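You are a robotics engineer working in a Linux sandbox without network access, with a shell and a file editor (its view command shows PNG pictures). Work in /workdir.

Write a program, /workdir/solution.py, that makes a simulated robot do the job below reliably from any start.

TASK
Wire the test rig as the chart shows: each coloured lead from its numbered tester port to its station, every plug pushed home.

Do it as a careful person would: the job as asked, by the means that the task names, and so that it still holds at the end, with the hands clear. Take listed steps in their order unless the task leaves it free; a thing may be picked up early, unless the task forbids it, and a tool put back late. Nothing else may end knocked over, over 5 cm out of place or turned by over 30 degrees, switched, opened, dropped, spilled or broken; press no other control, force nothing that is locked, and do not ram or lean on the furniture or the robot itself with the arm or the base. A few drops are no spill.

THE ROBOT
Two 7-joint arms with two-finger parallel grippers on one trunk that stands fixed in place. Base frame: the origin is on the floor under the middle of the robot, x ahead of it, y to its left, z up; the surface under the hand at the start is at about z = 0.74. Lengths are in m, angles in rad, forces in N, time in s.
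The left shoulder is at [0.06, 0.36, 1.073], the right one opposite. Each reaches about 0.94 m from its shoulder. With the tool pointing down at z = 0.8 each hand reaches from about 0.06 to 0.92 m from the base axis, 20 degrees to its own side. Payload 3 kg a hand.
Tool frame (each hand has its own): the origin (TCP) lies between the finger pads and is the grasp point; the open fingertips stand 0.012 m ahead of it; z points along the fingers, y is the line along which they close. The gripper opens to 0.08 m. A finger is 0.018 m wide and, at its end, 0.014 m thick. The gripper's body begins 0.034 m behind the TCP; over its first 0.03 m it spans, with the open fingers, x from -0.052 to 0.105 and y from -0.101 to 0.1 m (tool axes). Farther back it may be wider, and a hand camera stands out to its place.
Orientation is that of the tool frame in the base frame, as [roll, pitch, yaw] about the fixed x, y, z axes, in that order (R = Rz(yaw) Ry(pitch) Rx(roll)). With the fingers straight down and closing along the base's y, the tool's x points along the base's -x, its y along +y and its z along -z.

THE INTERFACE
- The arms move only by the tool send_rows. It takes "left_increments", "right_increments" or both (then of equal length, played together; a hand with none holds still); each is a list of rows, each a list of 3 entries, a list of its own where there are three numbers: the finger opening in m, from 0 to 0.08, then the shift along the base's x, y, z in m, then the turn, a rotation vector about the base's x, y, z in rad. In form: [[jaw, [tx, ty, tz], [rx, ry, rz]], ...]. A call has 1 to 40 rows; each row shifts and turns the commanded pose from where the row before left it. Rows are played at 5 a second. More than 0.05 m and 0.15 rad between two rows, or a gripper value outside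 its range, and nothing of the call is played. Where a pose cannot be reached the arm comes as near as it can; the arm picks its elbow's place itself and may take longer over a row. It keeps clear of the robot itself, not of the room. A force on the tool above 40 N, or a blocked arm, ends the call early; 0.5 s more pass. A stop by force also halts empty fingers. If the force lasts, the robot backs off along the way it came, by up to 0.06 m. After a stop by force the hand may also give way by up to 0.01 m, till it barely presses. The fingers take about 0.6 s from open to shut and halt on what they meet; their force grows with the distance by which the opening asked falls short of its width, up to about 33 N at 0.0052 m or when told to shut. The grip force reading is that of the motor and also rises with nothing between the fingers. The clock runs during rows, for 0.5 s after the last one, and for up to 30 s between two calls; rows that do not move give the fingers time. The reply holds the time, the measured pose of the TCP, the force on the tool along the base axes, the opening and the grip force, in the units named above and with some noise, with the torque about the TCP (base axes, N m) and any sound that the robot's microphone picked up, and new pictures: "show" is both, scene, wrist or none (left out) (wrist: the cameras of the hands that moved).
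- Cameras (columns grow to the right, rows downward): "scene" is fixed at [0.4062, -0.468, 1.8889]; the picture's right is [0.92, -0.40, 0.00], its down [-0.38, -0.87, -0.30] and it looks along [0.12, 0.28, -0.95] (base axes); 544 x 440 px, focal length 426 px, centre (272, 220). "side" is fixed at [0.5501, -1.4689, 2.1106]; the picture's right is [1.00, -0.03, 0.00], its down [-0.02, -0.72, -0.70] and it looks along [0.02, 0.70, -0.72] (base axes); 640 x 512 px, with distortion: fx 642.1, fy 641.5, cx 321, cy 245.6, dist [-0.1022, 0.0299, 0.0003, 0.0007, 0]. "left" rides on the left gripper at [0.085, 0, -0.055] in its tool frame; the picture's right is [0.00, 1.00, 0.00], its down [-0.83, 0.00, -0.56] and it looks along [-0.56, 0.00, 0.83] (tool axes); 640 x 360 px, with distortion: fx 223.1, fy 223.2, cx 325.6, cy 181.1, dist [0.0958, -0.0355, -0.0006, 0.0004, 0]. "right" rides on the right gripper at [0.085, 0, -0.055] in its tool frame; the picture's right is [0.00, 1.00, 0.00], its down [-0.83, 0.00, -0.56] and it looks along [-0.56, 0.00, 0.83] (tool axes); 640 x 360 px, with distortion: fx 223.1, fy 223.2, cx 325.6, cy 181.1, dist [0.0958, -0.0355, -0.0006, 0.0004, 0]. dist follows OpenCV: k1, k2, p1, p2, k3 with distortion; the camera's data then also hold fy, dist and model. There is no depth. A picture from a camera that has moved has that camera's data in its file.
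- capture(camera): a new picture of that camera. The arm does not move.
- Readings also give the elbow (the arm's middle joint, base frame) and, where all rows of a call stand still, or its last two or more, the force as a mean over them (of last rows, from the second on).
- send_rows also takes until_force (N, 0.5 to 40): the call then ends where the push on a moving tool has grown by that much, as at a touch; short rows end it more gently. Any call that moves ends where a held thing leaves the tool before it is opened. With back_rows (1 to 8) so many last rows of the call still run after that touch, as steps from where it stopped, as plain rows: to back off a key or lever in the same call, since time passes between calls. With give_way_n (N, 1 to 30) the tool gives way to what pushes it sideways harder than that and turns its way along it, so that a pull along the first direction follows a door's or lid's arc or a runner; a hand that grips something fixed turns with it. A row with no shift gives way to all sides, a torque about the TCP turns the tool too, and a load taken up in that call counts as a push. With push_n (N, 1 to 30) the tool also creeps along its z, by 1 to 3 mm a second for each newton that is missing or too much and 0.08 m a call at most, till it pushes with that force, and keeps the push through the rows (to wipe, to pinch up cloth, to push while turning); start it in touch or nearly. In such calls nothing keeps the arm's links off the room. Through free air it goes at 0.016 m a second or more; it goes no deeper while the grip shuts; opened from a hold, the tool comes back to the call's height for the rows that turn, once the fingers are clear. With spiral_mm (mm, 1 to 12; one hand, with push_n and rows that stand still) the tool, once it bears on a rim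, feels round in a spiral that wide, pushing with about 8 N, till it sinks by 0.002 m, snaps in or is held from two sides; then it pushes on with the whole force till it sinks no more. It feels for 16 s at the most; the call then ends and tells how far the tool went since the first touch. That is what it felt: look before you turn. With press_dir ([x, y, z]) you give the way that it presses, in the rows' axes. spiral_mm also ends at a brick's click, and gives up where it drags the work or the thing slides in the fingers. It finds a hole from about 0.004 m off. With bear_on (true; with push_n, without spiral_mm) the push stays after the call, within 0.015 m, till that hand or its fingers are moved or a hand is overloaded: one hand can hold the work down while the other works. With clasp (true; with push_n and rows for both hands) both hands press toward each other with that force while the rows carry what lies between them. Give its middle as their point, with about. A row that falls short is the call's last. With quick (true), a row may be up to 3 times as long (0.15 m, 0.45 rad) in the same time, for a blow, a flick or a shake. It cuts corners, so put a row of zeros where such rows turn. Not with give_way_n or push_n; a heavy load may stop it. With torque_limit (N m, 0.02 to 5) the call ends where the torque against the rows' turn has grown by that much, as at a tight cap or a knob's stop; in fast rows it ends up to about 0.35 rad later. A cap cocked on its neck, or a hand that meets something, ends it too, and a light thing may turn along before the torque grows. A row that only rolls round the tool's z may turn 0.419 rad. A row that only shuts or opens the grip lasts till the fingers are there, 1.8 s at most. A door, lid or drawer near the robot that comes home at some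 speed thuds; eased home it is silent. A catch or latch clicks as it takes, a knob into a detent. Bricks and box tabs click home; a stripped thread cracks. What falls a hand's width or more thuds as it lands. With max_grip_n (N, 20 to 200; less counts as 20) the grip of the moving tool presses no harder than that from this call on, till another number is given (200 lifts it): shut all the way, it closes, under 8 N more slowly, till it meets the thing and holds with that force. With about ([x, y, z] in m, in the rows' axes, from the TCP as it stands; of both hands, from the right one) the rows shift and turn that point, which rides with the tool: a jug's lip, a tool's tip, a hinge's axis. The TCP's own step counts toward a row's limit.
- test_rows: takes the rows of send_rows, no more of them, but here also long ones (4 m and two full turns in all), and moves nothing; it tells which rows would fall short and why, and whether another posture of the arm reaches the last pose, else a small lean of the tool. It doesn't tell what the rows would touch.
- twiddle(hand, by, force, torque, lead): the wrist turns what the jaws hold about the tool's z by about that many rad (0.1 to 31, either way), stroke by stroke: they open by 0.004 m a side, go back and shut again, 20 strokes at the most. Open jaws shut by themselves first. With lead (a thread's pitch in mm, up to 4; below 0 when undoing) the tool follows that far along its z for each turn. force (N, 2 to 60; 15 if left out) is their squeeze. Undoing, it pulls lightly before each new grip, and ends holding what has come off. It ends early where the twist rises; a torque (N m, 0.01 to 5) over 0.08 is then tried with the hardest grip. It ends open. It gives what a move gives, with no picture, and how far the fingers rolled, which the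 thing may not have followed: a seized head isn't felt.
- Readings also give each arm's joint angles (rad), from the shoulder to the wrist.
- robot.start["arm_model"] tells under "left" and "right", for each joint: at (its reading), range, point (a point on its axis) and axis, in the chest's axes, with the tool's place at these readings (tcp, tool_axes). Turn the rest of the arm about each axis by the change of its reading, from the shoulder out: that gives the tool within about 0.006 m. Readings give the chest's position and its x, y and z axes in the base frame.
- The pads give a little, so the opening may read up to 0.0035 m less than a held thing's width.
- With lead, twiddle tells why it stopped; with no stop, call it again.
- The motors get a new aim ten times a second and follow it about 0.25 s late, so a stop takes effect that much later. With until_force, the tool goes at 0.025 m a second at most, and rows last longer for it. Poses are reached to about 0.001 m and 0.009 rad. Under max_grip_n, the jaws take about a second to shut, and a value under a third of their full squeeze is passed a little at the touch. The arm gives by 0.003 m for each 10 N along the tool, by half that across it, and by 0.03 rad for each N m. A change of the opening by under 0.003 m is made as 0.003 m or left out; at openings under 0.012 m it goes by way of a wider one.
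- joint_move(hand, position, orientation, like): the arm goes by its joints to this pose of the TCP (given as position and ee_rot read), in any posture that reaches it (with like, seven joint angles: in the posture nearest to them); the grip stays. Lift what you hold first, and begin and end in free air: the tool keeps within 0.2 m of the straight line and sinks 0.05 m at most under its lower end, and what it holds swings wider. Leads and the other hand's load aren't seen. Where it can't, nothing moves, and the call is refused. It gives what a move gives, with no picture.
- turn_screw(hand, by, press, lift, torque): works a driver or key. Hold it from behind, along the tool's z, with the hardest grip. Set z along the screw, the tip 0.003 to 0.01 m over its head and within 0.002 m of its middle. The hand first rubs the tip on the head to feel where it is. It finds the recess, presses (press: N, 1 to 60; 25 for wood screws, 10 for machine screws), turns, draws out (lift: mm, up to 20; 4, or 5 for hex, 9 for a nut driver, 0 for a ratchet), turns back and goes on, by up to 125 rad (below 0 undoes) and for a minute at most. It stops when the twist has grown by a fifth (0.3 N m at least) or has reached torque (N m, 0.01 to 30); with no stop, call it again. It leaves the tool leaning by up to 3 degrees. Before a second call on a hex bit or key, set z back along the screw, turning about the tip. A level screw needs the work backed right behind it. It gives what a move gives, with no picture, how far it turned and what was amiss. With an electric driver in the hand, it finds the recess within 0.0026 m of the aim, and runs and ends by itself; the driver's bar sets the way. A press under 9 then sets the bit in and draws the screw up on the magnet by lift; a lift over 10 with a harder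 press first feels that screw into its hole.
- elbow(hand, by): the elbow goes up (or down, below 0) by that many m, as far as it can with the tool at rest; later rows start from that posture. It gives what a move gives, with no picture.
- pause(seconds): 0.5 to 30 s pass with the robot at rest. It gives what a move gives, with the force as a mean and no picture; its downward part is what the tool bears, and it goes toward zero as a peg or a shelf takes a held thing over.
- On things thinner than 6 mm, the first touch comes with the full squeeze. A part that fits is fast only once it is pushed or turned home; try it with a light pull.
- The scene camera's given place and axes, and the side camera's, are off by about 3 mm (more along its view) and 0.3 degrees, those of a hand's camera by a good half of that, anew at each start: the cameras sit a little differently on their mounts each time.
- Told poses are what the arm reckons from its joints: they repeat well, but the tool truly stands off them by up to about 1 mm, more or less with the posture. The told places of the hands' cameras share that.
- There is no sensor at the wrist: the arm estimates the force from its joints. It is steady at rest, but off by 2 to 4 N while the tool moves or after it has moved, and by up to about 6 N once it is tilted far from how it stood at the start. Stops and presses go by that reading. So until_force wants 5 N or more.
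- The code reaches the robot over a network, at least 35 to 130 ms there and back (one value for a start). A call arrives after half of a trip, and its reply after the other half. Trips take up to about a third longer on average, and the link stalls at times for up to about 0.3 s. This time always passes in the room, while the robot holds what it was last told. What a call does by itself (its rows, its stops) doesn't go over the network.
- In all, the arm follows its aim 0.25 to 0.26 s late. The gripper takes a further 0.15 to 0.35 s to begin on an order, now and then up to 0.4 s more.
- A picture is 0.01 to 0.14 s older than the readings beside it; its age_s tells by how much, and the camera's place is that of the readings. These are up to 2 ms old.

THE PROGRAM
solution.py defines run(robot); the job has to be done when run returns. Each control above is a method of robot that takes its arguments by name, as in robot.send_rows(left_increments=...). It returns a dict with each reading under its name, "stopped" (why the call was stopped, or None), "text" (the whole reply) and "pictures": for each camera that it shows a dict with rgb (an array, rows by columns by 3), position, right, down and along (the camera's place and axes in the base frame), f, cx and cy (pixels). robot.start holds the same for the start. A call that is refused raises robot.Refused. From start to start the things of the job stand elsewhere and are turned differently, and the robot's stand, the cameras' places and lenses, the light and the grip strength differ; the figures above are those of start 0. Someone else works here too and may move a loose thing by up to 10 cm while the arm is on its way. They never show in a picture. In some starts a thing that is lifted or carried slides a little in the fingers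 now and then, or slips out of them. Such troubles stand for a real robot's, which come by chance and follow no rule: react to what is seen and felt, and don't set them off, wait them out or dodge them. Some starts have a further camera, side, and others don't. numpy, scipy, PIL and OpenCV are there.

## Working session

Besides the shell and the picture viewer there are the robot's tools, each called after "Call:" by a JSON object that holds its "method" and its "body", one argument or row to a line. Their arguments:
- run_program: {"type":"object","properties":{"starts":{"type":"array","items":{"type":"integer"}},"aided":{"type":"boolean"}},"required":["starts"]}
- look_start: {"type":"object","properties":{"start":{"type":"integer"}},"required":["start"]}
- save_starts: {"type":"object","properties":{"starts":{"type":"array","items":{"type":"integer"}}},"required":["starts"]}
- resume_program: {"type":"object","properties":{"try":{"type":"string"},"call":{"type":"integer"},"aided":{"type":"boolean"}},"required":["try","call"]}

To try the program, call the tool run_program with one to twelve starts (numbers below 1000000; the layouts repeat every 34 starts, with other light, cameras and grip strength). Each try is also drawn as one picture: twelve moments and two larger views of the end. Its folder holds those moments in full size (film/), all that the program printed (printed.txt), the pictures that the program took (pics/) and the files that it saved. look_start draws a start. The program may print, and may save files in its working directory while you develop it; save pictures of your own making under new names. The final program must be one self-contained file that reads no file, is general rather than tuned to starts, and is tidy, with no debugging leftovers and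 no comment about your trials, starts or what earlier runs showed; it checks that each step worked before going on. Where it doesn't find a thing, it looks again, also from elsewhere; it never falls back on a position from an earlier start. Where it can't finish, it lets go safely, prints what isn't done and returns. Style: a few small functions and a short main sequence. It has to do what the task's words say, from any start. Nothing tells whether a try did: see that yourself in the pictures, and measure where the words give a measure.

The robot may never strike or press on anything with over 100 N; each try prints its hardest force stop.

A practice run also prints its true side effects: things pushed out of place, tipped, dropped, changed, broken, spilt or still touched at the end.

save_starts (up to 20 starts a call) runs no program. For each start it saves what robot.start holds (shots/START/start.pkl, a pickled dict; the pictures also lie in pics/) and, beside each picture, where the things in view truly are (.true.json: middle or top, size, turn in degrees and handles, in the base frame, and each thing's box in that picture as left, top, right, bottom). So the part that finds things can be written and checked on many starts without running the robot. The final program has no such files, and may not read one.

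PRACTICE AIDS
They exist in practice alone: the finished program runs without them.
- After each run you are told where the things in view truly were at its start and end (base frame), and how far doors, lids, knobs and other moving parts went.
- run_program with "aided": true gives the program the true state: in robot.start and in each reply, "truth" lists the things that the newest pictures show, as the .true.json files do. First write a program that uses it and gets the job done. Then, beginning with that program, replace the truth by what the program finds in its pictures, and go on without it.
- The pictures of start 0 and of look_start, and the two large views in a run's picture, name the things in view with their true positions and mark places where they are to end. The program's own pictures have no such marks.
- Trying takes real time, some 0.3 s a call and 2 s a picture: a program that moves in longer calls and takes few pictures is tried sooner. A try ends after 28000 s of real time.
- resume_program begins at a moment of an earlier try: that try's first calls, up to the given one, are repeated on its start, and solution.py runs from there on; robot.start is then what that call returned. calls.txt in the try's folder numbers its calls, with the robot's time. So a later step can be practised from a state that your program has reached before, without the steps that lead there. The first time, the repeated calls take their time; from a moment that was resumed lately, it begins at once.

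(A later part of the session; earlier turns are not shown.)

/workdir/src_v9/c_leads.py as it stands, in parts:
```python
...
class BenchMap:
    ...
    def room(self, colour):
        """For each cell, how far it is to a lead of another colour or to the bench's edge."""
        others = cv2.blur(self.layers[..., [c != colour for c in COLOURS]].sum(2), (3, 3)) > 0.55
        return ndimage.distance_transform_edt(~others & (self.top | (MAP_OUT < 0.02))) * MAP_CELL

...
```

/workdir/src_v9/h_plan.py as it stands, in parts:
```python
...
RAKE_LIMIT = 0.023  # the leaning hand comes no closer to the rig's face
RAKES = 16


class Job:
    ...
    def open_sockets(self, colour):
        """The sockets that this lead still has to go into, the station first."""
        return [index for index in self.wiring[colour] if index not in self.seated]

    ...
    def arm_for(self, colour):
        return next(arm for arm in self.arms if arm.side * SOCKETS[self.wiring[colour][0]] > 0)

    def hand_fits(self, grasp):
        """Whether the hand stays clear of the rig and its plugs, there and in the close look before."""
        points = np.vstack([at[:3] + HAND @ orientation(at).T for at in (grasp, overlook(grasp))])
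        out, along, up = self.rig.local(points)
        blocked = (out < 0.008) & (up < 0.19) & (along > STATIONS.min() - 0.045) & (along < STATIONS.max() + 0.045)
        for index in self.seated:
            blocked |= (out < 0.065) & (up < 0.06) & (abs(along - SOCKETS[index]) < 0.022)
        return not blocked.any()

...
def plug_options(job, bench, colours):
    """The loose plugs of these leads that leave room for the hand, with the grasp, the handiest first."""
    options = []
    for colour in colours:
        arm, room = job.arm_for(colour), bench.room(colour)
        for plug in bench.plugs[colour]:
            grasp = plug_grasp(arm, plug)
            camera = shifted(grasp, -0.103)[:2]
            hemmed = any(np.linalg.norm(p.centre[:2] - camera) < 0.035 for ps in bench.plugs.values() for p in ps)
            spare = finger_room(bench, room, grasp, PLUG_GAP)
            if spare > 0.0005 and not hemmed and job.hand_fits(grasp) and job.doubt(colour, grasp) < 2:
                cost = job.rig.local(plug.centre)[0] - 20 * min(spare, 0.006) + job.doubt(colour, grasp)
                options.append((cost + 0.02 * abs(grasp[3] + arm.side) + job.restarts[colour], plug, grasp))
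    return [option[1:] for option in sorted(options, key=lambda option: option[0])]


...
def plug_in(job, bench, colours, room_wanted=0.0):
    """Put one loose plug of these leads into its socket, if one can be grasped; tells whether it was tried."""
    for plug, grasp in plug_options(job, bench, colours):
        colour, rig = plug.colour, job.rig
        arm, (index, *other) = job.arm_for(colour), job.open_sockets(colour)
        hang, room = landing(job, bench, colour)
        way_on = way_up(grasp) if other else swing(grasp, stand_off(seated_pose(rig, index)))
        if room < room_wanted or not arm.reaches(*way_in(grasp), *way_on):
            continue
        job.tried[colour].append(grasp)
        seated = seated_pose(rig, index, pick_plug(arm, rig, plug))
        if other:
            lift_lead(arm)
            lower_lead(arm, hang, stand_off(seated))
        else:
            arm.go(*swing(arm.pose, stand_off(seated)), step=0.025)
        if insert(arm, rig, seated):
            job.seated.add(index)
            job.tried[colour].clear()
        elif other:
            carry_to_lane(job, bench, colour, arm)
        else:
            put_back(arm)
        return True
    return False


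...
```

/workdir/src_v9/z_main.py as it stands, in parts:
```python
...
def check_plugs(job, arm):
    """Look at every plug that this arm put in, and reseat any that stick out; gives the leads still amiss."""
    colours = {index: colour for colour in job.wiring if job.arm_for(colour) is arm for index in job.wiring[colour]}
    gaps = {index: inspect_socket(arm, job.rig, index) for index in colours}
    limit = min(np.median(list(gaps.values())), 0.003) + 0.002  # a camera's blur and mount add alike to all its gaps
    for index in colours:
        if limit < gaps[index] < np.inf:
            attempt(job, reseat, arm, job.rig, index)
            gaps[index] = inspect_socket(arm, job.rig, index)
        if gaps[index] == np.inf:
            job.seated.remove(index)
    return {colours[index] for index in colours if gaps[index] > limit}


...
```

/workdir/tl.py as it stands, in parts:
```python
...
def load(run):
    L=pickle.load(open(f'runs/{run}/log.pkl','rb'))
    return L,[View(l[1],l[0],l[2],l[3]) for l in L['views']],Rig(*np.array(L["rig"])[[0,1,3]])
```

View /workdir/v/a.png

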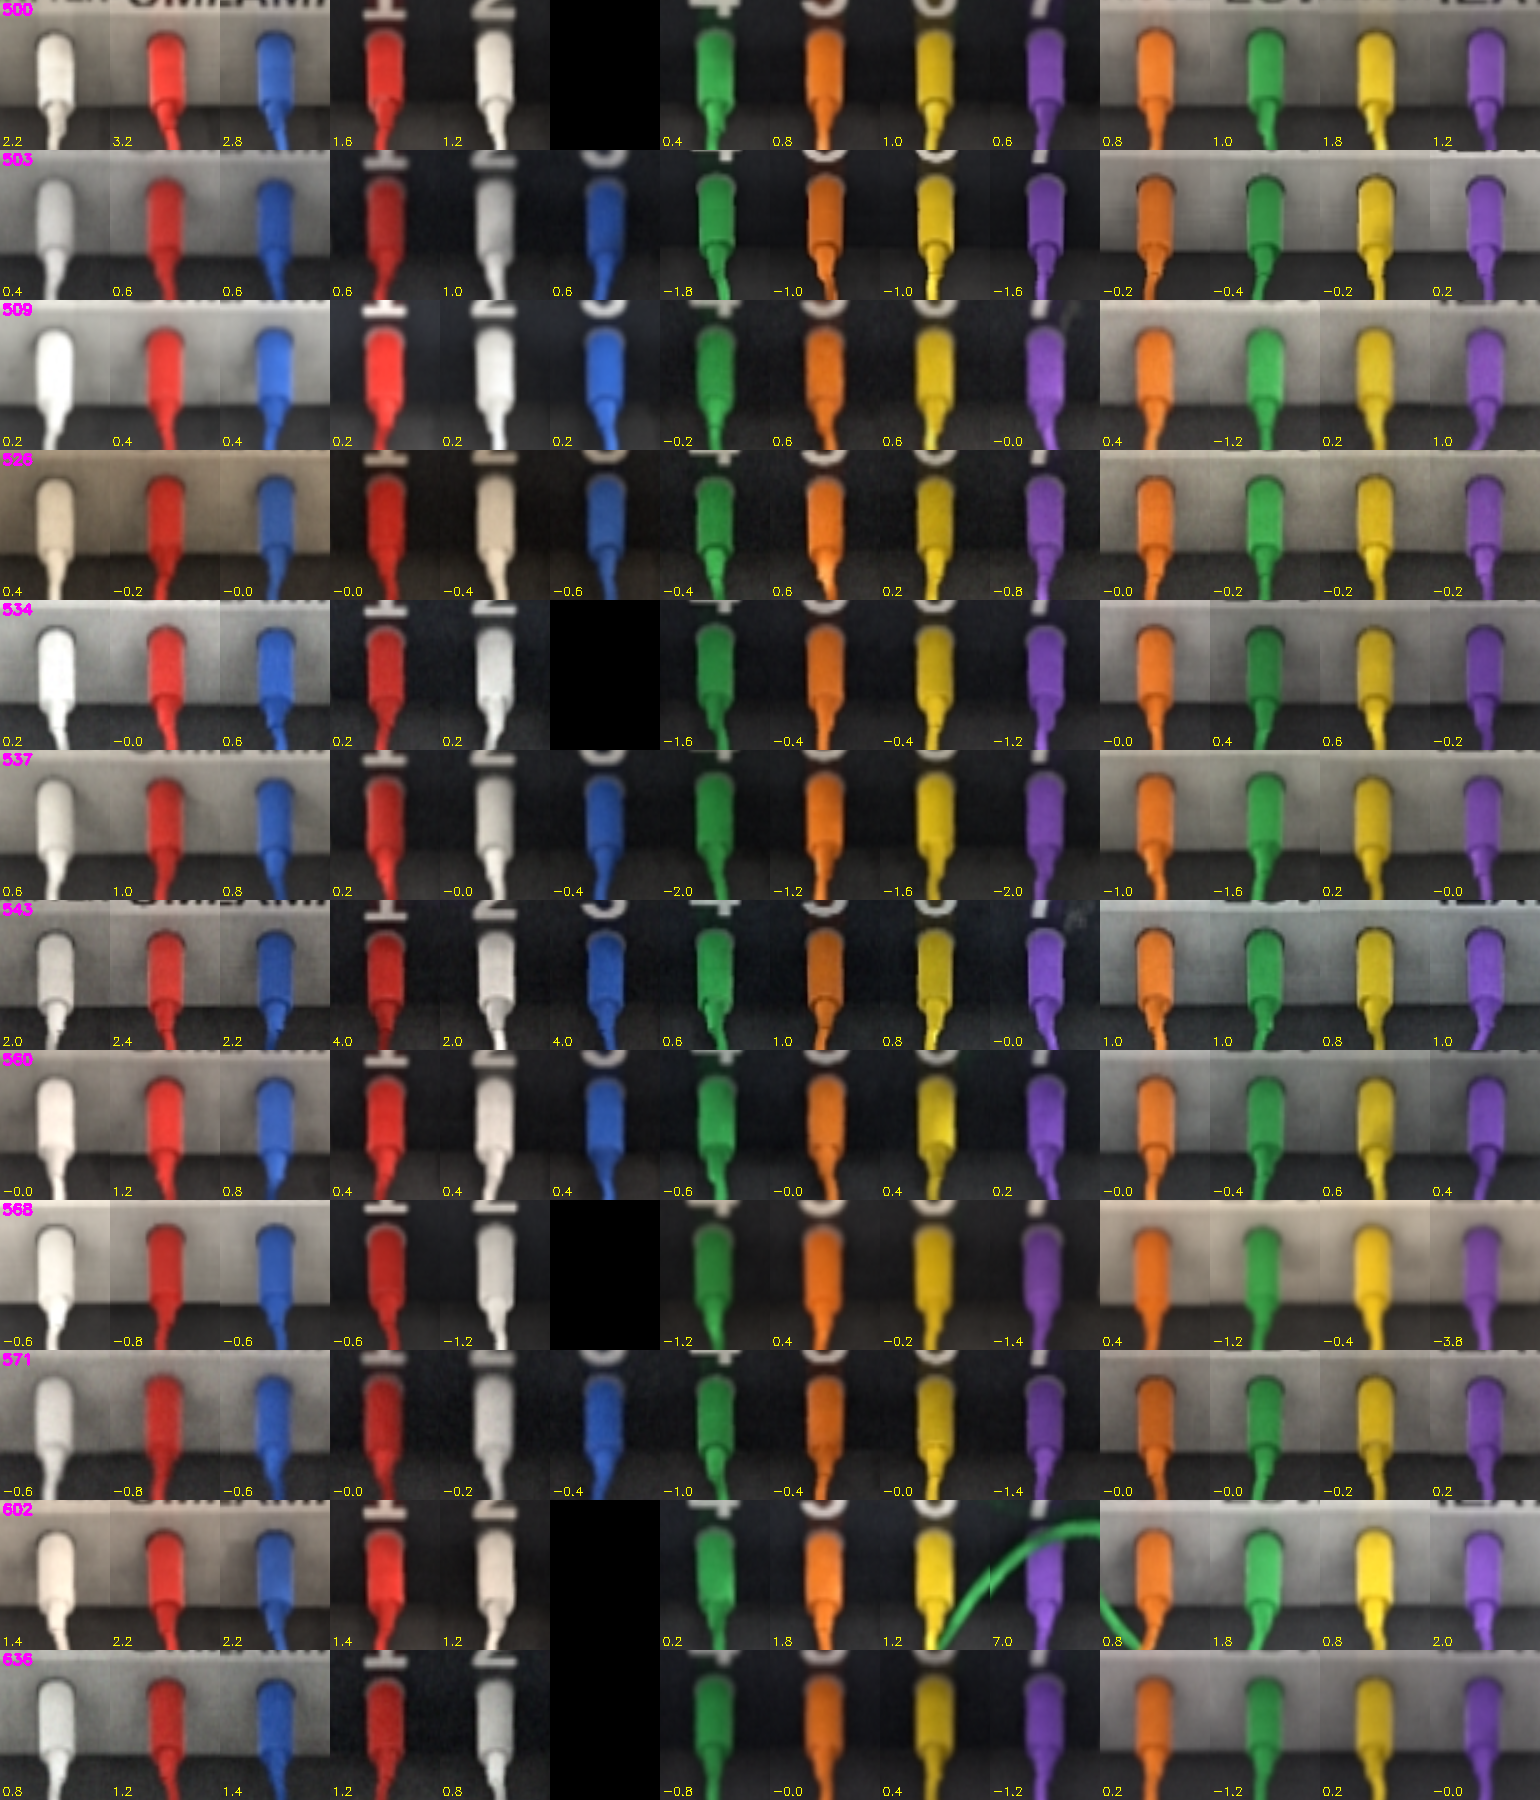

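```bash
cd /workdir; for r in 044_start228 032_start58 045_start228; do echo == $r; grep -A9 '^ socket 2$' runs/$r/out.txt | cut -c1-260; grep -B3 '^STATE 2 ' runs/$r/out.txt | cut -c1-200 | head -3; done; ls runs/048_start500; python - <<'E'
import re
T=[l.split() for l in open('/workdir/runs/048_start500/calls.txt')]
T=[(int(t[0]),float(t[1]),t[3]) for t in T]
d=[round(b[1]-a[1],1) for a,b in zip(T,T[1:])]
# push sequences: runs of ~1.1 s calls
s=' '.join('%d:%.1f'%(t[0],x) for t,x in zip(T[1:],d))
i=0
while i<len(d):
    j=i
    while j<len(d) and 0.3<d[j]<1.9: j+=1
    if j-i>10: print(T[i+1][0],T[i+1][1],d[i:j])
    i=max(j,i+1)
E
```

```text
== 044_start228
 socket 2
   move left t 1390.3 [ 0.722 -0.15   0.791 -0.001  0.527] err [0.8 0.2 0.6 0.2 8.8] F [-1.6 -0.5 -0.9] w 0.0128 q [ 1.1  1.4 -0.8  1.   0.6  0.6  0.6] 
   move left t 1391.2 [ 0.734 -0.15   0.791 -0.001  0.527] err [-0.6  0.1 -0.7  2.5 -5.2] F [-0.9 -0.5 -0.5] w 0.0128 q [ 1.1  1.4 -0.8  0.9  0.6  0.6  0.6] 
   move left t 1391.9 [ 0.734 -0.15   0.791 -0.001  0.527] err [ 1.   0.5  0.3  2.5 -5.2] F [-1.8 -0.8 -1.1] w 0.0128 q [ 1.1  1.4 -0.8  0.9  0.6  0.6  0.6] 
   move left t 1392.7 [ 0.734 -0.15   0.791 -0.001  0.527] err [-0.6 -0.7 -0.1  3.5  6.8] F [-1.6 -0.4 -1.9] w 0.0128 q [ 1.1  1.4 -0.8  1.   0.6  0.6  0.6] 
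 PUSH home -11.7:0 -10.2:1 -8.9:1 -8.0:3 -7.6:4 -6.2:7 -5.3:7 -4.4:10 -3.6:13 -3.1:16 0.6:8* 0.8:16 | yz [-0.4 -0.2] [-0.8 -1. ] Fyz [-6.4 -1.8] w 0.0128
 PUSH home 0.7:0 0.7:5 0.7:11 0.9:15 | yz [-0.2 -0.7] [-0.6 -1.2] Fyz [-6.1 -1.4] w 0.0128
   move left t 1416.5 [ 0.728 -0.151  0.81   0.002  0.534] err [-1.2 -0.2  0.4 -1.6 -0. ] F [-0.5  0.7 -2.3] w 0.022 q [ 1.1  1.3 -0.8  1.   0.5  0.6  0.6] 
 INSERT True
   move left t 1418.2 [ 0.676 -0.151  0.98   0.001  0.1  ] err [ 1.  -0.4 -0.2 -4.3  1. ] F [-1.2  0.2  0.4] w 0.022 q [ 1.   1.  -0.7  0.8  0.5  1.3  0.5] 
== 032_start58
 socket 2
   move left t 2338.2 [ 0.722 -0.15   0.79   0.001  0.52 ] err [ 0.  -0.8  0.6  6.1  2.3] F [-2.1 -2.1 -1.4] w 0.0126 q [ 0.9  1.2 -0.3  1.1 -0.1  0.5  0.9] 
   move left t 2339.1 [ 0.734 -0.15   0.79   0.001  0.52 ] err [-0.4  0.4 -0.4 -4.6  0.3] F [-0.9 -2.1 -1.4] w 0.0126 q [ 0.9  1.3 -0.3  1.  -0.1  0.6  0.9] 
 PUSH home -12.1:0 -10.8:0 -9.0:3 -8.2:4 -7.1:6 -6.7:9 -5.5:10 -4.6:15 -4.4:17 -1.0:10* -0.4:15 | yz [ 1.1 -0.5] [ 0.3 -1. ] Fyz [-3.8 -2. ] w 0.0126
   move left t 2356.9 [ 0.727 -0.149  0.809 -0.002  0.52 ] err [-1.1  0.2  0.8 -2.   2. ] F [-1.1 -1.3 -2.1] w 0.0225 q [ 0.9  1.2 -0.3  1.1 -0.1  0.5  0.9] 
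 INSERT True
   move left t 2358.4 [ 0.676 -0.149  0.98  -0.004  0.1  ] err [-0.3 -0.4  0.6  2.1  1. ] F [-1.4 -1.2 -1.8] w 0.0225 q [ 0.8  0.9 -0.1  0.9  0.   1.2  0.7] 
   move left t 2363.3 [0.34  0.53  1.073 0.    0.   ] err [ 1.3  0.5 -0.8  3.6  2. ] F [-1.2 -1.6 -1.6] w 0.0798 q [ 0.2 -0.9 -0.6  2.7 -0.5  1.3 -0.1] 
   move left t 2367.5 [ 0.482 -0.07   1.13   0.001 -0.1  ] err [ 0.   0.8  0.2 -0.9  1. ] F [-0.2 -1.2 -0.8] w 0.0798 q [0.7 0.2 0.1 1.7 0.1 1.4 0.8] 
   move left t 2371.0 [ 0.482  0.19   1.13   0.001 -0.1  ] err [ 0.  -0.3 -0.2 -0.3 -3. ] F [-1.2 -1.2 -0.9] w 0.0798 q [ 0.6 -0.3 -0.2  2.2 -0.   1.3  0.4] 
STATE 9 home
   move left t 3085.1 [ 0.707 -0.15   0.905  0.001 -0.05 ] err [-14.6  26.4   7.2   4.6  -1. ] F [-1.  -1.9 -3.1] w 0.08 q [ 0.7  1.3 -0.3  0.4  0.3  1.5  0.6] SHORT
   move left t 3092.1 [0.34  0.53  1.073 0.    0.   ] err [ 1.5  1.   1.   1.6 -3. ] F [-1.5 -1.4 -1.7] w 0.08 q [ 0.2 -0.9 -0.6  2.7 -0.5  1.3 -0.1] 
== 045_start228
 socket 2
   move left t 5546.1 [ 0.722 -0.15   0.791 -0.001  0.529] err [-0.3 -0.6  0.9 -1.2  1.3] F [-1.2  0.  -0.9] w 0.0128 q [-1.9 -1.6  2.   1.   1.1  0.7  0.5] 
   move left t 5547.1 [ 0.734 -0.15   0.791 -0.001  0.529] err [ 0.1  0.9 -0.2 -0.1  1.3] F [-0.9  0.7 -2. ] w 0.0128 q [-1.9 -1.6  2.   0.9  1.1  0.8  0.5] 
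   move left t 5547.8 [ 0.734 -0.15   0.791 -0.001  0.529] err [ 0.4 -0.1 -0.3  1.9 -4.7] F [-1.   0.8 -1.6] w 0.0128 q [-1.9 -1.6  2.   0.9  1.1  0.8  0.5] 
 PUSH jammed -11.3:0 -9.7:0 -8.4:1 -7.4:3 -6.5:6 -6.0:9 -4.8:11 -3.9:13 -3.6:17 -3.2:19 | yz [-0.3 -0.1] [-1.3 -1.3] Fyz [-6.1 -3. ] w 0.0128
 PUSH jammed -3.7:6 -3.6:12 -3.3:16 -3.1:18 -1.8:22 | yz [-0.2  1.2] [-1.4  1.1] Fyz [-6.6 -2.2] w 0.0128
 PUSH jammed -2.4:5 -2.4:10 -2.3:12 -2.2:16 -1.9:20 | yz [0.2 3. ] [-0.9  3.4] Fyz [-7.3 -0.2] w 0.0128
 PUSH jammed -3.0:6 -2.5:10 -2.1:14 -1.9:17 -1.5:22 | yz [-0.1 -1.5] [-1.1 -3.2] Fyz [-7.5 -2.9] w 0.0128
   move left t 5584.5 [ 0.725 -0.15   0.788  0.002  0.529] err [-0.5 -0.4  0.6 -0.  -0. ] F [-0.9 -0.4 -1.7] w 0.0128 q [-1.9 -1.6  2.   1.   1.1  0.7  0.5] 
   move left t 5586.2 [ 0.647 -0.15   0.841 -0.001  0.529] err [-0.3  0.5  0.5  0.9 -1.7] F [ 0.5 -0.6 -2. ] w 0.0128 q [-1.6 -1.4  2.   1.4  1.1  0.7  0.4] 
--
 socket 2
   move left t 5642.2 [ 0.722 -0.15   0.791 -0.001  0.524] err [ 0.6  0.3  0.   1.3 -2.1] F [-1.  -1.  -0.7] w 0.0128 q [-1.9 -1.6  2.   1.   1.1  0.8  0.5] 
   move left t 5643.1 [ 0.734 -0.15   0.791 -0.001  0.524] err [ 0.3  0.2  0.   1.3 -2.1] F [-0.7 -0.6 -1.7] w 0.0128 q [-1.9 -1.6  2.   0.9  1.1  0.8  0.5] 
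 PUSH home -11.4:0 -10.0:0 -8.5:2 -7.7:3 -6.7:6 -6.2:9 -4.9:10 -4.3:13 -3.5:15 -0.3:9* 0.4:11 0.4:19 | yz [ 0.  -0.1] [-0.3 -0.6] Fyz [-7.1 -2.5] w 0.0128
 PUSH home 0.3:0 0.3:7 0.4:13 | yz [ 0.3 -0.5] [-0.1 -0.5] Fyz [-5.  -1.1] w 0.0128
   move left t 5666.3 [ 0.727 -0.15   0.811  0.     0.522] err [-1.7  0.3  0.5 -0.4  5. ] F [-0.2  0.8 -2.1] w 0.0217 q [-1.9 -1.5  2.   1.   1.   0.7  0.5] 
 INSERT True
   move left t 5668.6 [ 0.675 -0.15   0.98  -0.     0.1  ] err [ 0.8  0.2 -0.3  2.1 -2. ] F [-0.1  0.2 -2.3] w 0.0217 q [-2.  -1.2  2.   0.8  1.   1.4  0.4] 
   move left t 5672.7 [0.34  0.53  1.073 0.    0.   ] err [-0.7 -0.6 -0.2 -3.6  3. ] F [ 0.  -1.2 -1.2] w 0.08 q [-1.2 -0.8  0.5  2.7  0.4  1.2 -0.9] 
   move left t 5676.1 [ 0.707  0.07   0.905 -0.001 -0.05 ] err [-0.9  0.2  1.   0.2 -8. ] F [-0.4  0.9 -0.9] w 0.08 q [-2.1 -1.   2.2  1.4  0.8  1.2  0. ] 
STATE 9 home 0.8
   move left t 4241.2 [ 0.707 -0.15   0.905 -0.001 -0.05 ] err [-13.7  26.    6.3  -5.5   1. ] F [-1.3 -0.1  0.7] w 0.08 q [ 0.6  1.3  0.3  0.5 -0.2  1.5  0.7] SHORT
   move left t 4247.9 [0.34  0.53  1.073 0.    0.   ] err [ 2.  -0.3 -0.2 -3.6  3. ] F [-0.6 -1.1 -1.7] w 0.08 q [-0.3 -0.7 -0.2  2.7 -0.1  1.1 -0.4] 
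calls.txt
film
film.png
pics
printed.txt
solution.py
287 614.6 [0.9, 0.8, 0.7, 1.0, 1.1, 1.2, 1.1, 1.2, 1.2, 1.1, 1.2, 1.1, 1.2, 1.1, 1.2, 0.7, 1.2, 1.1, 1.2, 1.1, 0.8, 1.3, 1.0, 1.5]
336 684.7 [1.1, 0.7, 0.8, 0.7, 1.0, 1.1, 1.2, 1.1, 1.2, 1.1, 1.2, 1.1, 1.2, 1.1, 1.2, 1.1, 1.2, 0.7, 1.2, 1.1, 1.2, 1.1, 0.8, 1.5, 1.0, 1.5]
393 778.3 [1.7, 0.7, 0.8, 0.9, 1.2, 1.1, 1.2, 1.1, 1.2, 1.1, 1.2, 1.1, 1.2, 1.1, 1.2, 1.1, 0.8, 1.1, 1.2, 1.2, 1.1, 0.8, 1.5, 1.0]
443 852.5 [1.2, 0.7, 1.0, 1.2, 1.1, 1.1, 1.2, 1.2, 1.1, 1.2, 1.1, 1.2, 1.1, 1.2, 1.1, 0.8, 1.1, 1.2, 1.1, 0.8, 1.5, 1.0, 1.5]
498 940.8 [0.9, 0.7, 1.0, 1.1, 1.2, 1.2, 1.1, 1.1, 1.2, 1.1, 1.2, 1.2, 1.1, 1.1, 0.8, 1.1, 1.2, 1.2, 0.7, 1.4, 0.9, 1.6]
545 1009.6 [0.9, 0.8, 0.9, 1.2, 1.1, 1.2, 1.1, 1.2, 0.7, 1.0, 0.7, 0.8, 0.9, 1.2, 1.1, 1.2, 1.1, 1.2, 1.1, 0.8, 0.9, 0.8, 0.9, 1.2, 1.1, 1.2, 1.2, 1.2, 1.2, 1.1, 1.2, 1.1, 1.2, 0.7, 0.8, 1.1, 1.2, 1.1, 1.2, 1.2, 1.1, 0.7, 1.2, 1.2, 1.1, 1.2, 0.7, 1.8, 0.9, 1.6]
625 1130.4 [0.9, 0.8, 0.9, 1.2, 1.2, 1.1, 1.2, 1.1, 1.1, 1.2, 1.1, 1.2, 1.2, 1.1, 0.8, 1.1, 1.2, 1.1, 0.8, 1.7, 1.0, 1.5]
672 1199.0 [1.0, 0.7, 0.8, 0.9, 1.2, 1.1, 1.2, 1.1, 1.2, 1.1, 1.2, 1.1, 1.2, 1.1, 1.2, 0.7, 1.2, 1.1, 1.2, 0.7, 1.6, 0.9, 1.6]
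726 1288.6 [1.1, 0.7, 0.8, 0.9, 1.2, 1.1, 1.2, 1.1, 1.2, 1.1, 1.2, 1.1, 1.2, 1.1, 1.2, 1.1, 1.2, 0.7, 1.2, 1.1, 1.2, 0.7, 1.4, 0.9, 1.6]
776 1356.6 [0.9, 0.8, 0.7, 1.0, 1.1, 1.2, 1.1, 1.2, 1.1, 1.2, 1.1, 1.1, 1.2, 1.1, 1.2, 0.8, 1.1, 1.2, 1.1, 1.1, 0.8, 1.4, 0.9, 1.7]
895 1582.5 [1.0, 0.7, 0.8, 0.9, 1.2, 1.4, 1.1, 1.2, 1.1, 1.2, 1.1, 1.1, 1.2, 1.2, 1.1, 0.8, 1.1, 1.2, 1.1, 1.2, 0.7, 1.4, 0.9, 1.6]
981 1762.8 [0.9, 0.8, 0.9, 1.2, 1.1, 1.2, 1.2, 1.1, 1.2, 1.1, 1.1, 1.2, 1.1, 1.2, 1.1, 0.8, 1.1, 1.2, 1.1, 1.2, 0.8]
1030 1833.3 [1.0, 1.0, 0.9, 1.2, 1.1, 1.2, 1.1, 1.2, 0.7, 1.1, 0.9, 0.9, 1.2, 1.1, 1.2, 1.1, 1.2, 0.7, 1.0, 0.7, 1.0, 1.2, 1.1, 1.1, 1.2, 1.1, 0.8, 0.9, 0.8, 0.8, 1.0, 0.9, 1.2, 1.1, 1.2, 1.1, 1.2, 1.1, 1.2, 1.1, 1.2, 1.1, 1.2, 1.1, 0.8, 1.1, 1.2, 1.5, 0.8]
1112 1964.1 [1.0, 0.7, 0.8, 0.9, 1.2, 1.1, 1.2, 1.1, 1.2, 1.1, 1.2, 1.1, 1.2, 1.1, 1.2, 1.1, 0.8, 1.1, 1.2, 1.1, 0.8, 1.5, 1.0, 1.7]
1161 2035.5 [1.0, 0.7, 0.8, 0.8, 1.0, 1.1, 1.2, 1.1, 1.2, 1.1, 1.2, 1.2, 1.1, 1.2, 1.1, 1.2, 1.1, 0.8, 1.1, 1.2, 1.1, 1.2, 0.7, 1.4, 1.1]
```

```bash
cd /workdir; python - <<'E'
def sub(f,a,b):
    s=open(f).read(); assert s.count(a)==1,(f,a,s.count(a)); open(f,'w').write(s.replace(a,b))
f='src/h_plan.py'
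sub(f,'RAKES = 16\n','RAKES = 16\nEASY_REACH = 0.89  # farther from its shoulder an arm is too stretched to push straight\n')
sub(f,'''    def hand_fits(self, grasp):''','''    def arms_at(self, colour, index):
        """The arms for one socket of a lead: the lead's own, and before it the other if that is less stretched."""
        own, socket = self.arm_for(colour), self.rig.socket(index)
        reach = {arm: max(np.linalg.norm(socket - arm.shoulder), EASY_REACH) for arm in self.arms}
        return [arm for arm in self.arms if reach[arm] < reach[own]] + [own]

    def hand_fits(self, grasp):''')
sub(f,'''leave room for the hand, with the grasp, the handiest first."""''','''leave room for the hand, with arm and grasp, the handiest first."""''')
sub(f,'''        arm, room = job.arm_for(colour), bench.room(colour)
        for plug in bench.plugs[colour]:
''','''        arms, room = job.arms_at(colour, job.open_sockets(colour)[0]), bench.room(colour)
        for plug, arm in product(bench.plugs[colour], arms):
''')
sub(f,'''                options.append((cost + 0.02 * abs(grasp[3] + arm.side) + job.restarts[colour], plug, grasp))
''','''                cost += 0.02 * abs(grasp[3] + arm.side) + job.restarts[colour] + 0.5 * arms.index(arm)
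                options.append((cost, plug, arm, grasp))
''')
sub(f,'''    for plug, grasp in plug_options(job, bench, colours):
        colour, rig = plug.colour, job.rig
        arm, (index, *other) = job.arm_for(colour), job.open_sockets(colour)
''','''    for plug, arm, grasp in plug_options(job, bench, colours):
        colour, rig = plug.colour, job.rig
        index, *other = job.open_sockets(colour)
''')
f='src/z_main.py'
sub(f,'''"""Look at every plug that this arm put in,''','''"""Look at every plug that this arm serves,''')
sub(f,'''    colours = {index: colour for colour in job.wiring if job.arm_for(colour) is arm for index in job.wiring[colour]}
''','''    colours = {index: colour for colour, sockets in job.wiring.items() for index in sockets
               if job.arms_at(colour, index)[0] is arm}
''')
E
./build.sh exp/dbg.py; python - <<'E'
import pickle,glob,collections
R={}
for r in sorted(glob.glob('/workdir/runs/0[0-4]*/log.pkl'),reverse=True):
    s=int(r.split('start')[1].split('/')[0])%34
    if s in R: continue
    try: R[s]=tuple(round(float(x),2) for x in pickle.load(open(r,'rb'))['rig'][:2])
    except Exception as e: pass
    if len(R)==34: break
G=collections.defaultdict(list)
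for s,v in R.items(): G[v].append(s)
for v in sorted(G): print(v,sorted(G[v]))
E
```

```text
1309 solution.py
(0.72, -0.19) [14]
(0.72, -0.14) [0, 11, 18, 20, 28]
(0.72, -0.09) [5, 6, 8, 23]
(0.72, -0.04) [7, 10, 17, 21, 25, 26, 30]
(0.72, 0.01) [3, 19, 27]
(0.77, -0.19) [24]
(0.77, -0.14) [22]
(0.77, -0.09) [1, 13, 16]
(0.77, -0.04) [2, 12, 15, 33]
(0.77, 0.01) [4, 9, 32]
```

Call:
{"method": "run_program", "body": {
  "starts": [500,534,670,704,532,566]
}}

```text
start 500: the program ran to its end; ended at 2262 s after 1323 calls; force stops 0; side effects: none; picture: runs/049_start500/film.png
truly, at the start (base frame, m): red lead middle [0.496, -0.354, 0.743]; red plug middle [0.468, -0.164, 0.747], turned 14.0 degrees; red plug middle [0.523, -0.544, 0.747], turned -178.0 degrees; white lead middle [0.642, -0.5, 0.743]; white plug middle [0.636, -0.308, 0.747], turned 5.0 degrees; white plug middle [0.646, -0.692, 0.747], turned 173.0 degrees; blue lead middle [0.632, 0.068, 0.743]; blue plug middle [0.632, 0.26, 0.747], turned 7.0 degrees; blue plug middle [0.63, -0.124, 0.747], turned 168.0 degrees; green lead middle [0.749, -0.435, 0.749]; green plug middle [0.732, -0.25, 0.747], turned 177.0 degrees; green plug middle [0.736, -0.621, 0.747], turned -15.0 degrees; orange lead middle [0.756, -0.5, 0.748]; orange plug middle [0.76, -0.311, 0.747], turned -175.0 degrees; orange plug middle [0.736, -0.688, 0.747], turned -6.0 degrees; yellow lead middle [0.607, 0.141, 0.743]
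truly, at the end (base frame, m): red lead middle [0.664, 0.005, 0.757]; red plug middle [0.76, -0.07, 0.779], turned 87.0 degrees; red plug middle [0.76, 0.07, 0.78], turned -104.0 degrees; white lead middle [0.685, 0.017, 0.757]; white plug middle [0.76, -0.11, 0.78], turned 87.0 degrees; white plug middle [0.76, 0.14, 0.78], turned -86.0 degrees; blue lead middle [0.665, -0.07, 0.758]; blue plug middle [0.76, -0.15, 0.781], turned 95.0 degrees; blue plug middle [0.76, 0.0, 0.78], turned -85.0 degrees; green lead middle [0.688, -0.323, 0.764]; green plug middle [0.76, -0.45, 0.779], turned 85.0 degrees; green plug middle [0.76, -0.19, 0.78], turned 91.0 degrees; orange lead middle [0.67, -0.314, 0.76]; orange plug middle [0.76, -0.23, 0.78], turned 90.0 degrees; orange plug middle [0.76, -0.38, 0.78], turned 90.0 degrees; yellow lead middle [0.682, -0.397, 0.759]
All leads are wired as the chart shows.

start 534: the program ran to its end; ended at 2035 s after 1161 calls; force stops 0; side effects: none; picture: runs/049_start534/film.png
truly, at the start (base frame, m): red lead middle [0.496, -0.354, 0.743]; red plug middle [0.468, -0.164, 0.747], turned 14.0 degrees; red plug middle [0.523, -0.544, 0.747], turned -178.0 degrees; white lead middle [0.642, -0.5, 0.743]; white plug middle [0.636, -0.308, 0.747], turned 5.0 degrees; white plug middle [0.646, -0.692, 0.747], turned 173.0 degrees; blue lead middle [0.632, 0.068, 0.743]; blue plug middle [0.632, 0.26, 0.747], turned 7.0 degrees; blue plug middle [0.63, -0.124, 0.747], turned 168.0 degrees; green lead middle [0.749, -0.435, 0.749]; green plug middle [0.732, -0.25, 0.747], turned 177.0 degrees; green plug middle [0.736, -0.621, 0.747], turned -15.0 degrees; orange lead middle [0.756, -0.5, 0.748];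 orange plug middle [0.76, -0.311, 0.747], turned -175.0 degrees; orange plug middle [0.736, -0.688, 0.747], turned -6.0 degrees; yellow lead middle [0.607, 0.141, 0.743]
truly, at the end (base frame, m): red lead middle [0.664, 0.0, 0.758]; red plug middle [0.76, 0.07, 0.781], turned 164.0 degrees; red plug middle [0.76, -0.07, 0.78], turned -31.0 degrees; white lead middle [0.682, 0.016, 0.758]; white plug middle [0.76, 0.14, 0.78], turned 56.0 degrees; white plug middle [0.76, -0.11, 0.78], turned -89.0 degrees; blue lead middle [0.665, -0.07, 0.758]; blue plug middle [0.76, -0.15, 0.78], turned 94.0 degrees; blue plug middle [0.76, 0.0, 0.78], turned -75.0 degrees; green lead middle [0.687, -0.325, 0.758]; green plug middle [0.76, -0.45, 0.78], turned 73.0 degrees; green plug middle [0.76, -0.19, 0.78], turned 90.0 degrees; orange lead middle [0.665, -0.317, 0.759]; orange plug middle [0.759, -0.38, 0.781], turned -110.0 degrees; orange plug middle [0.759, -0.23, 0.781], turned 84.0 degrees; yellow lead middle [0.682, -0.396, 0.76]
All leads are wired as the chart shows.

start 670: the program ran to its end; ended at 2592 s after 1501 calls; force stops 0; side effects: none; picture: runs/049_start670/film.png
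truly, at the start (base frame, m): red lead middle [0.496, -0.354, 0.743]; red plug middle [0.468, -0.164, 0.747], turned 14.0 degrees; red plug middle [0.523, -0.544, 0.747], turned -178.0 degrees; white lead middle [0.642, -0.5, 0.743]; white plug middle [0.636, -0.308, 0.747], turned 5.0 degrees; white plug middle [0.646, -0.692, 0.747], turned 173.0 degrees; blue lead middle [0.632, 0.068, 0.743]; blue plug middle [0.632, 0.26, 0.747], turned 7.0 degrees; blue plug middle [0.63, -0.124, 0.747], turned 168.0 degrees; green lead middle [0.749, -0.435, 0.749]; green plug middle [0.732, -0.25, 0.747], turned 177.0 degrees; green plug middle [0.736, -0.621, 0.747], turned -15.0 degrees; orange lead middle [0.756, -0.5, 0.748]; orange plug middle [0.76, -0.311, 0.747], turned -175.0 degrees; orange plug middle [0.736, -0.688, 0.747], turned -6.0 degrees; yellow lead middle [0.607, 0.141, 0.743]
truly, at the end (base frame, m): red lead middle [0.664, 0.009, 0.759]; red plug middle [0.76, -0.07, 0.78], turned 90.0 degrees; red plug middle [0.76, 0.07, 0.78], turned -32.0 degrees; white lead middle [0.685, 0.018, 0.757]; white plug middle [0.76, -0.11, 0.78], turned 89.0 degrees; white plug middle [0.76, 0.14, 0.78], turned -99.0 degrees; blue lead middle [0.665, -0.071, 0.758]; blue plug middle [0.76, -0.15, 0.78], turned 95.0 degrees; blue plug middle [0.76, 0.0, 0.78], turned 62.0 degrees; green lead middle [0.691, -0.32, 0.761]; green plug middle [0.76, -0.45, 0.78], turned 90.0 degrees; green plug middle [0.76, -0.19, 0.78], turned 90.0 degrees; orange lead middle [0.67, -0.31, 0.757]; orange plug middle [0.76, -0.38, 0.781], turned 92.0 degrees; orange plug middle [0.76, -0.23, 0.78], turned 89.0 degrees; yellow lead middle [0.685, -0.397, 0.76]
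All leads are wired as the chart shows.

start 704: the program ran to its end; ended at 2478 s after 1438 calls; force stops 0; side effects: none; picture: runs/049_start704/film.png
truly, at the start (base frame, m): red lead middle [0.496, -0.354, 0.743]; red plug middle [0.468, -0.164, 0.747], turned 14.0 degrees; red plug middle [0.523, -0.544, 0.747], turned -178.0 degrees; white lead middle [0.642, -0.5, 0.743]; white plug middle [0.636, -0.308, 0.747], turned 5.0 degrees; white plug middle [0.646, -0.692, 0.747], turned 173.0 degrees; blue lead middle [0.632, 0.068, 0.743]; blue plug middle [0.632, 0.26, 0.747], turned 7.0 degrees; blue plug middle [0.63, -0.124, 0.747], turned 168.0 degrees; green lead middle [0.749, -0.435, 0.749]; green plug middle [0.732, -0.25, 0.747], turned 177.0 degrees; green plug middle [0.736, -0.621, 0.747], turned -15.0 degrees; orange lead middle [0.756, -0.5, 0.748]; orange plug middle [0.76, -0.311, 0.747], turned -175.0 degrees; orange plug middle [0.736, -0.688, 0.747], turned -6.0 degrees; yellow lead middle [0.607, 0.141, 0.743]
truly, at the end (base frame, m): red lead middle [0.664, 0.005, 0.758]; red plug middle [0.76, -0.07, 0.781], turned 95.0 degrees; red plug middle [0.76, 0.07, 0.78], turned -131.0 degrees; white lead middle [0.685, 0.017, 0.758]; white plug middle [0.76, -0.11, 0.78], turned 90.0 degrees; white plug middle [0.76, 0.14, 0.78], turned -92.0 degrees; blue lead middle [0.665, -0.07, 0.758]; blue plug middle [0.76, -0.15, 0.78], turned 92.0 degrees; blue plug middle [0.76, 0.0, 0.78], turned 74.0 degrees; green lead middle [0.684, -0.322, 0.766]; green plug middle [0.76, -0.45, 0.781], turned 91.0 degrees; green plug middle [0.76, -0.19, 0.781], turned 89.0 degrees; orange lead middle [0.664, -0.293,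 0.761]; orange plug middle [0.76, -0.23, 0.78], turned -90.0 degrees; orange plug middle [0.76, -0.38, 0.78], turned -90.0 degrees; yellow lead middle [0.684, -0.397, 0.76]
All leads are wired as the chart shows.

start 532: the program ran to its end; ended at 2037 s after 1171 calls; force stops 1, the hardest at 40 N; side effects: none; picture: runs/049_start532/film.png
truly, at the start (base frame, m): red lead middle [0.571, -0.46, 0.743]; red plug middle [0.578, -0.269, 0.747], turned 4.0 degrees; red plug middle [0.564, -0.652, 0.747], turned 172.0 degrees; white lead middle [0.625, -0.449, 0.743]; white plug middle [0.616, -0.258, 0.747], turned 6.0 degrees; white plug middle [0.632, -0.641, 0.747], turned 174.0 degrees; blue lead middle [0.517, 0.019, 0.743]; blue plug middle [0.507, 0.211, 0.747], turned 10.0 degrees; blue plug middle [0.526, -0.172, 0.747], turned 171.0 degrees; green lead middle [0.734, -0.302, 0.743]; green plug middle [0.722, -0.111, 0.747], turned 7.0 degrees; green plug middle [0.744, -0.494, 0.747], turned 6.0 degrees; orange lead middle [0.719, -0.409, 0.743]; orange plug middle [0.7, -0.218, 0.747], turned 20.0 degrees; orange plug middle [0.754, -0.598, 0.747], turned -176.0 degrees; yellow lead middle [0.591, 0.042, 0.743]
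truly, at the end (base frame, m): red lead middle [0.664, 0.053, 0.758]; red plug middle [0.76, -0.02, 0.78], turned 92.0 degrees; red plug middle [0.76, 0.12, 0.78], turned -40.0 degrees; white lead middle [0.683, 0.066, 0.758]; white plug middle [0.76, 0.19, 0.78], turned 129.0 degrees; white plug middle [0.76, -0.06, 0.78], turned -91.0 degrees; blue lead middle [0.665, -0.021, 0.759]; blue plug middle [0.76, -0.1, 0.78], turned 93.0 degrees; blue plug middle [0.76, 0.05, 0.78], turned -93.0 degrees; green lead middle [0.687, -0.272, 0.758]; green plug middle [0.76, -0.14, 0.78], turned -92.0 degrees; green plug middle [0.76, -0.4, 0.78], turned -94.0 degrees; orange lead middle [0.664, -0.262, 0.759]; orange plug middle [0.76, -0.33, 0.78], turned -91.0 degrees; orange plug middle [0.76, -0.18, 0.78], turned -110.0 degrees; yellow lead middle [0.682, -0.348, 0.759]
All leads are wired as the chart shows.

start 566: the program ran to its end; ended at 1921 s after 1101 calls; force stops 0; side effects: none; picture: runs/049_start566/film.png
truly, at the start (base frame, m): red lead middle [0.571, -0.46, 0.743]; red plug middle [0.578, -0.269, 0.747], turned 4.0 degrees; red plug middle [0.563, -0.652, 0.747], turned 172.0 degrees; white lead middle [0.625, -0.449, 0.743]; white plug middle [0.616, -0.258, 0.747], turned 6.0 degrees; white plug middle [0.632, -0.641, 0.747], turned 174.0 degrees; blue lead middle [0.517, 0.019, 0.743]; blue plug middle [0.507, 0.211, 0.747], turned 10.0 degrees; blue plug middle [0.526, -0.172, 0.747], turned 171.0 degrees; green lead middle [0.733, -0.302, 0.743]; green plug middle [0.722, -0.111, 0.747], turned 7.0 degrees; green plug middle [0.744, -0.494, 0.747], turned 6.0 degrees; orange lead middle [0.719, -0.409, 0.743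]; orange plug middle [0.7, -0.218, 0.747], turned 20.0 degrees; orange plug middle [0.754, -0.598, 0.747], turned -176.0 degrees; yellow lead middle [0.591, 0.042, 0.743]
truly, at the end (base frame, m): red lead middle [0.664, 0.054, 0.758]; red plug middle [0.76, -0.02, 0.78], turned 91.0 degrees; red plug middle [0.76, 0.12, 0.78], turned 73.0 degrees; white lead middle [0.682, 0.066, 0.757]; white plug middle [0.76, 0.19, 0.78], turned -52.0 degrees; white plug middle [0.76, -0.06, 0.779], turned -98.0 degrees; blue lead middle [0.665, -0.021, 0.759]; blue plug middle [0.76, -0.1, 0.78], turned 92.0 degrees; blue plug middle [0.76, 0.05, 0.78], turned -56.0 degrees; green lead middle [0.684, -0.272, 0.763]; green plug middle [0.76, -0.14, 0.78], turned -105.0 degrees; green plug middle [0.76, -0.4, 0.78], turned 45.0 degrees; orange lead middle [0.666, -0.261, 0.756]; orange plug middle [0.76, -0.18, 0.78], turned -93.0 degrees; orange plug middle [0.76, -0.33, 0.78], turned -87.0 degrees; yellow lead middle [0.685, -0.349, 0.757]
All leads are wired as the chart shows.
```

```bash
cd /workdir; for r in runs/049_*; do echo == $r; grep -E '^(PICK right (white|blue|red)|PULL|Trying| INSERT False|   !!)' $r/out.txt | cut -c1-150; grep '^STATE' $r/out.txt | tail -14 | awk '{printf "%s:%s ",$2,$4}'; echo; grep -A8 -E '^ socket [12]$' $r/out.txt | grep PUSH | cut -c1-200 | sed 's/PUSH home -1[^*]*\( [^ ]*\*\)/PUSH home ..\1/'; done
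```

```text
== runs/049_start500
PICK right white [0.232 0.049 0.007] -1.83
PICK right blue [ 0.307 -0.014  0.007] -2.09
8:2.6 0:3.0 7:2.2 9:2.4 1:-0.0 2:-0.2 11:0.8 3:-0.4 10:0.4 4:-0.0 12:0.4 5:-0.0 13:0.8 6:-0.2 
 PUSH home .. -0.9:9* -0.6:13 -0.5:17 | yz [-0.2 -0.5] [ 0.9 -0.3] Fyz [-1.1 -2.1] w 0.0129
 PUSH home -0.6:2 -0.6:9 -0.5:12 -0.5:17 | yz [ 0.8 -0.5] [ 0.9 -0.3] Fyz [-1.  -2.6] w 0.0129
 PUSH home .. -2.4:8* -0.8:9 -0.8:14 | yz [-0.  -0.4] [ 0.6 -0.1] Fyz [-0.  -1.1] w 0.0129
 PUSH home -0.9:3 -0.8:10 -0.8:14 | yz [ 0.5 -0.2] [ 0.6 -0.1] Fyz [ 0.1 -1.4] w 0.0129
== runs/049_start532
PICK right blue [ 0.268 -0.058  0.007] -2.09
PULL right 13
   !! 784.8  pop
   !! 1684.5 stopped in row 1 (right hand): the force on the tool passed its limit at 40 N (the readings are from after the None
Trying anew: the fingers did not close on the lead alone
8:1.4 0:1.6 7:1.2 1:1.2 9:1.6 2:-0.2 11:-0.6 3:-0.4 10:0.8 4:0.6 12:1.4 5:0.6 13:0.2 6:-0.4 
 PUSH home .. -2.4:11* -1.0:11 -1.0:14 | yz [0.6 0.3] [ 0.9 -1.2] Fyz [-1.5  1.1] w 0.0127
 PUSH home -1.0:6 -1.0:12 -1.0:14 | yz [ 0.8 -1.1] [ 0.8 -1. ] Fyz [-1.6  1.3] w 0.0127
 PUSH home .. -0.6:8* 0.1:10 0.2:13 | yz [ 0.2 -0.1] [-0.3 -0.4] Fyz [-2.2 -1.8] w 0.0127
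 PUSH home 0.1:7 0.1:11 0.2:14 | yz [-0.2 -0.4] [-0.3 -0.4] Fyz [-2.6 -2.2] w 0.0127
== runs/049_start534
PICK right white [0.236 0.051 0.007] -1.83
   !! 1152.1 stopped in row 10 (right hand): the force on the tool changed by as much as was asked; the commanded pose now  None
Trying anew: something lies under the fingers
PICK right blue [ 0.307 -0.014  0.007] -2.09
8:0.4 0:0.4 7:0.4 9:0.6 1:-0.4 2:-0.8 11:0.2 3:-1.0 10:-0.2 4:-0.4 12:0.8 5:-0.4 13:0.6 6:-1.0 
 PUSH home .. -0.3:8* 0.6:9 0.6:14 | yz [0.2 0.5] [0.3 0.4] Fyz [ 0.9 -0.2] w 0.0125
 PUSH home 0.6:3 0.6:8 0.7:13 0.8:17 | yz [0.3 0.3] [0.3 0.2] Fyz [1.9 0. ] w 0.0125
 PUSH home .. 0.2:9* 0.3:13 | yz [ 0.3 -0. ] [0.1 0.1] Fyz [ 0.2 -0.5] w 0.0126
 PUSH home 0.2:3 0.2:8 0.3:13 | yz [ 0. -0.] [ 0.1 -0. ] Fyz [ 0.1 -0.4] w 0.0126
== runs/049_start566
PICK right blue [ 0.288 -0.04   0.007] -2.1
8:1.6 0:1.6 7:2.0 1:1.4 9:1.8 2:-0.6 11:-0.0 3:-0.4 10:1.2 4:-0.2 12:1.2 5:0.4 13:0.8 6:-1.0 
 PUSH home .. 0.2:9* 1.2:9 1.3:17 | yz [-0.3  0.2] [ 0.6 -1.2] Fyz [2.1 1.2] w 0.013
 PUSH home 1.2:-0 1.2:7 1.3:12 1.3:17 | yz [ 0.5 -1.3] [ 0.6 -1.2] Fyz [2.4 1.4] w 0.013
 PUSH home .. -0.4:10* 0.1:11 0.0:15 | yz [ 0.3 -0.5] [ 0.4 -0.9] Fyz [-2.9 -1.8] w 0.0126
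 PUSH home -0.1:6 0.0:9 0.1:17 | yz [ 0.6 -0.6] [ 0.5 -0.5] Fyz [-4.2 -3.1] w 0.0126
== runs/049_start670
   !! 364.9 stopped in row 7 (right hand): the force on the tool changed by as much as was asked; the commanded pose now l None
PULL right 13
   !! 602.6  pop
PULL right 11
   !! 765.7  pop
PICK right white [0.238 0.054 0.007] -1.96
PULL right 12
   !! 1328.2  pop
PULL left 8
   !! 2055.4  pop
PICK right blue [ 0.306 -0.014  0.007] -2.1
8:0.2 0:-0.2 7:-0.2 9:0.2 1:2.2 2:0.6 11:0.4 3:1.4 10:0.6 4:1.8 12:0.4 5:1.8 13:0.2 6:1.4 
 PUSH home .. -0.6:8* -0.5:10 -0.3:15 | yz [-0.2  0.2] [-0.6 -0.3] Fyz [ 1.  -2.4] w 0.0129
 PUSH home -0.4:3 -0.4:8 -0.3:13 -0.3:17 | yz [-0.6 -0.4] [-0.6 -0.2] Fyz [ 4.2 -2.4] w 0.0129
 PUSH rim -11.8:-0 -10.1:1 -9.4:4 -8.5:6 -7.5:9 -7.1:12 -6.6:14 | yz [-0.2  0.4] [-0.4  0.1] Fyz [-0.  -2.8] w 0.0129
 PUSH rim -11.5:0 -10.2:1 -9.6:2 -8.2:5 -7.5:8 -7.4:10 -7.3:14 | yz [-0.2  2.8] [-0.2  2.1] Fyz [ 1.4 -2.5] w 0.0129
== runs/049_start704
   !! 369.4 stopped in row 11 (right hand): the force on the tool changed by as much as was asked; the commanded pose now  None
   !! 469.0 stopped in row 10 (right hand): the force on the tool changed by as much as was asked; the commanded pose now  None
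Trying anew: something lies under the fingers
Trying anew: the plug is not where it was seen
PULL right 13
   !! 805.8  pop
Trying anew: the fingers did not close on the lead alone
PICK right white [0.217 0.04  0.007] -1.83
Trying anew: the plug is not where it was seen
   !! 1273.7 stopped in row 10 (right hand): the force on the tool changed by as much as was asked; the commanded pose now  None
Trying anew: something lies under the fingers
PICK right blue [ 0.308 -0.012  0.007] -2.1
PULL right 13
   !! 1631.6  pop
8:0.8 0:0.2 7:0.6 9:0.4 1:-1.2 2:-1.4 11:-1.0 3:-1.0 10:-0.0 4:-0.4 12:-0.2 5:-0.4 13:-0.2 6:-1.0 
 PUSH home .. -0.4:9* 1.0:9 1.2:12 1.5:16 | yz [0.9 0.9] [ 1.1 -0.1] Fyz [1.8 0. ] w 0.0127
 PUSH home 1.5:3 1.5:8 1.7:12 2.1:16 | yz [ 0.9 -0.1] [ 1.2 -0.3] Fyz [1.2 0.3] w 0.0127
 PUSH home .. 0.4:9* 0.7:10 0.7:16 | yz [0.3 0.3] [0.7 0.1] Fyz [-0.8 -0.7] w 0.0127
 PUSH home 0.7:4 0.7:9 0.7:14 | yz [ 0.7 -0. ] [0.7 0.1] Fyz [-0.3 -0.1] w 0.0127
```

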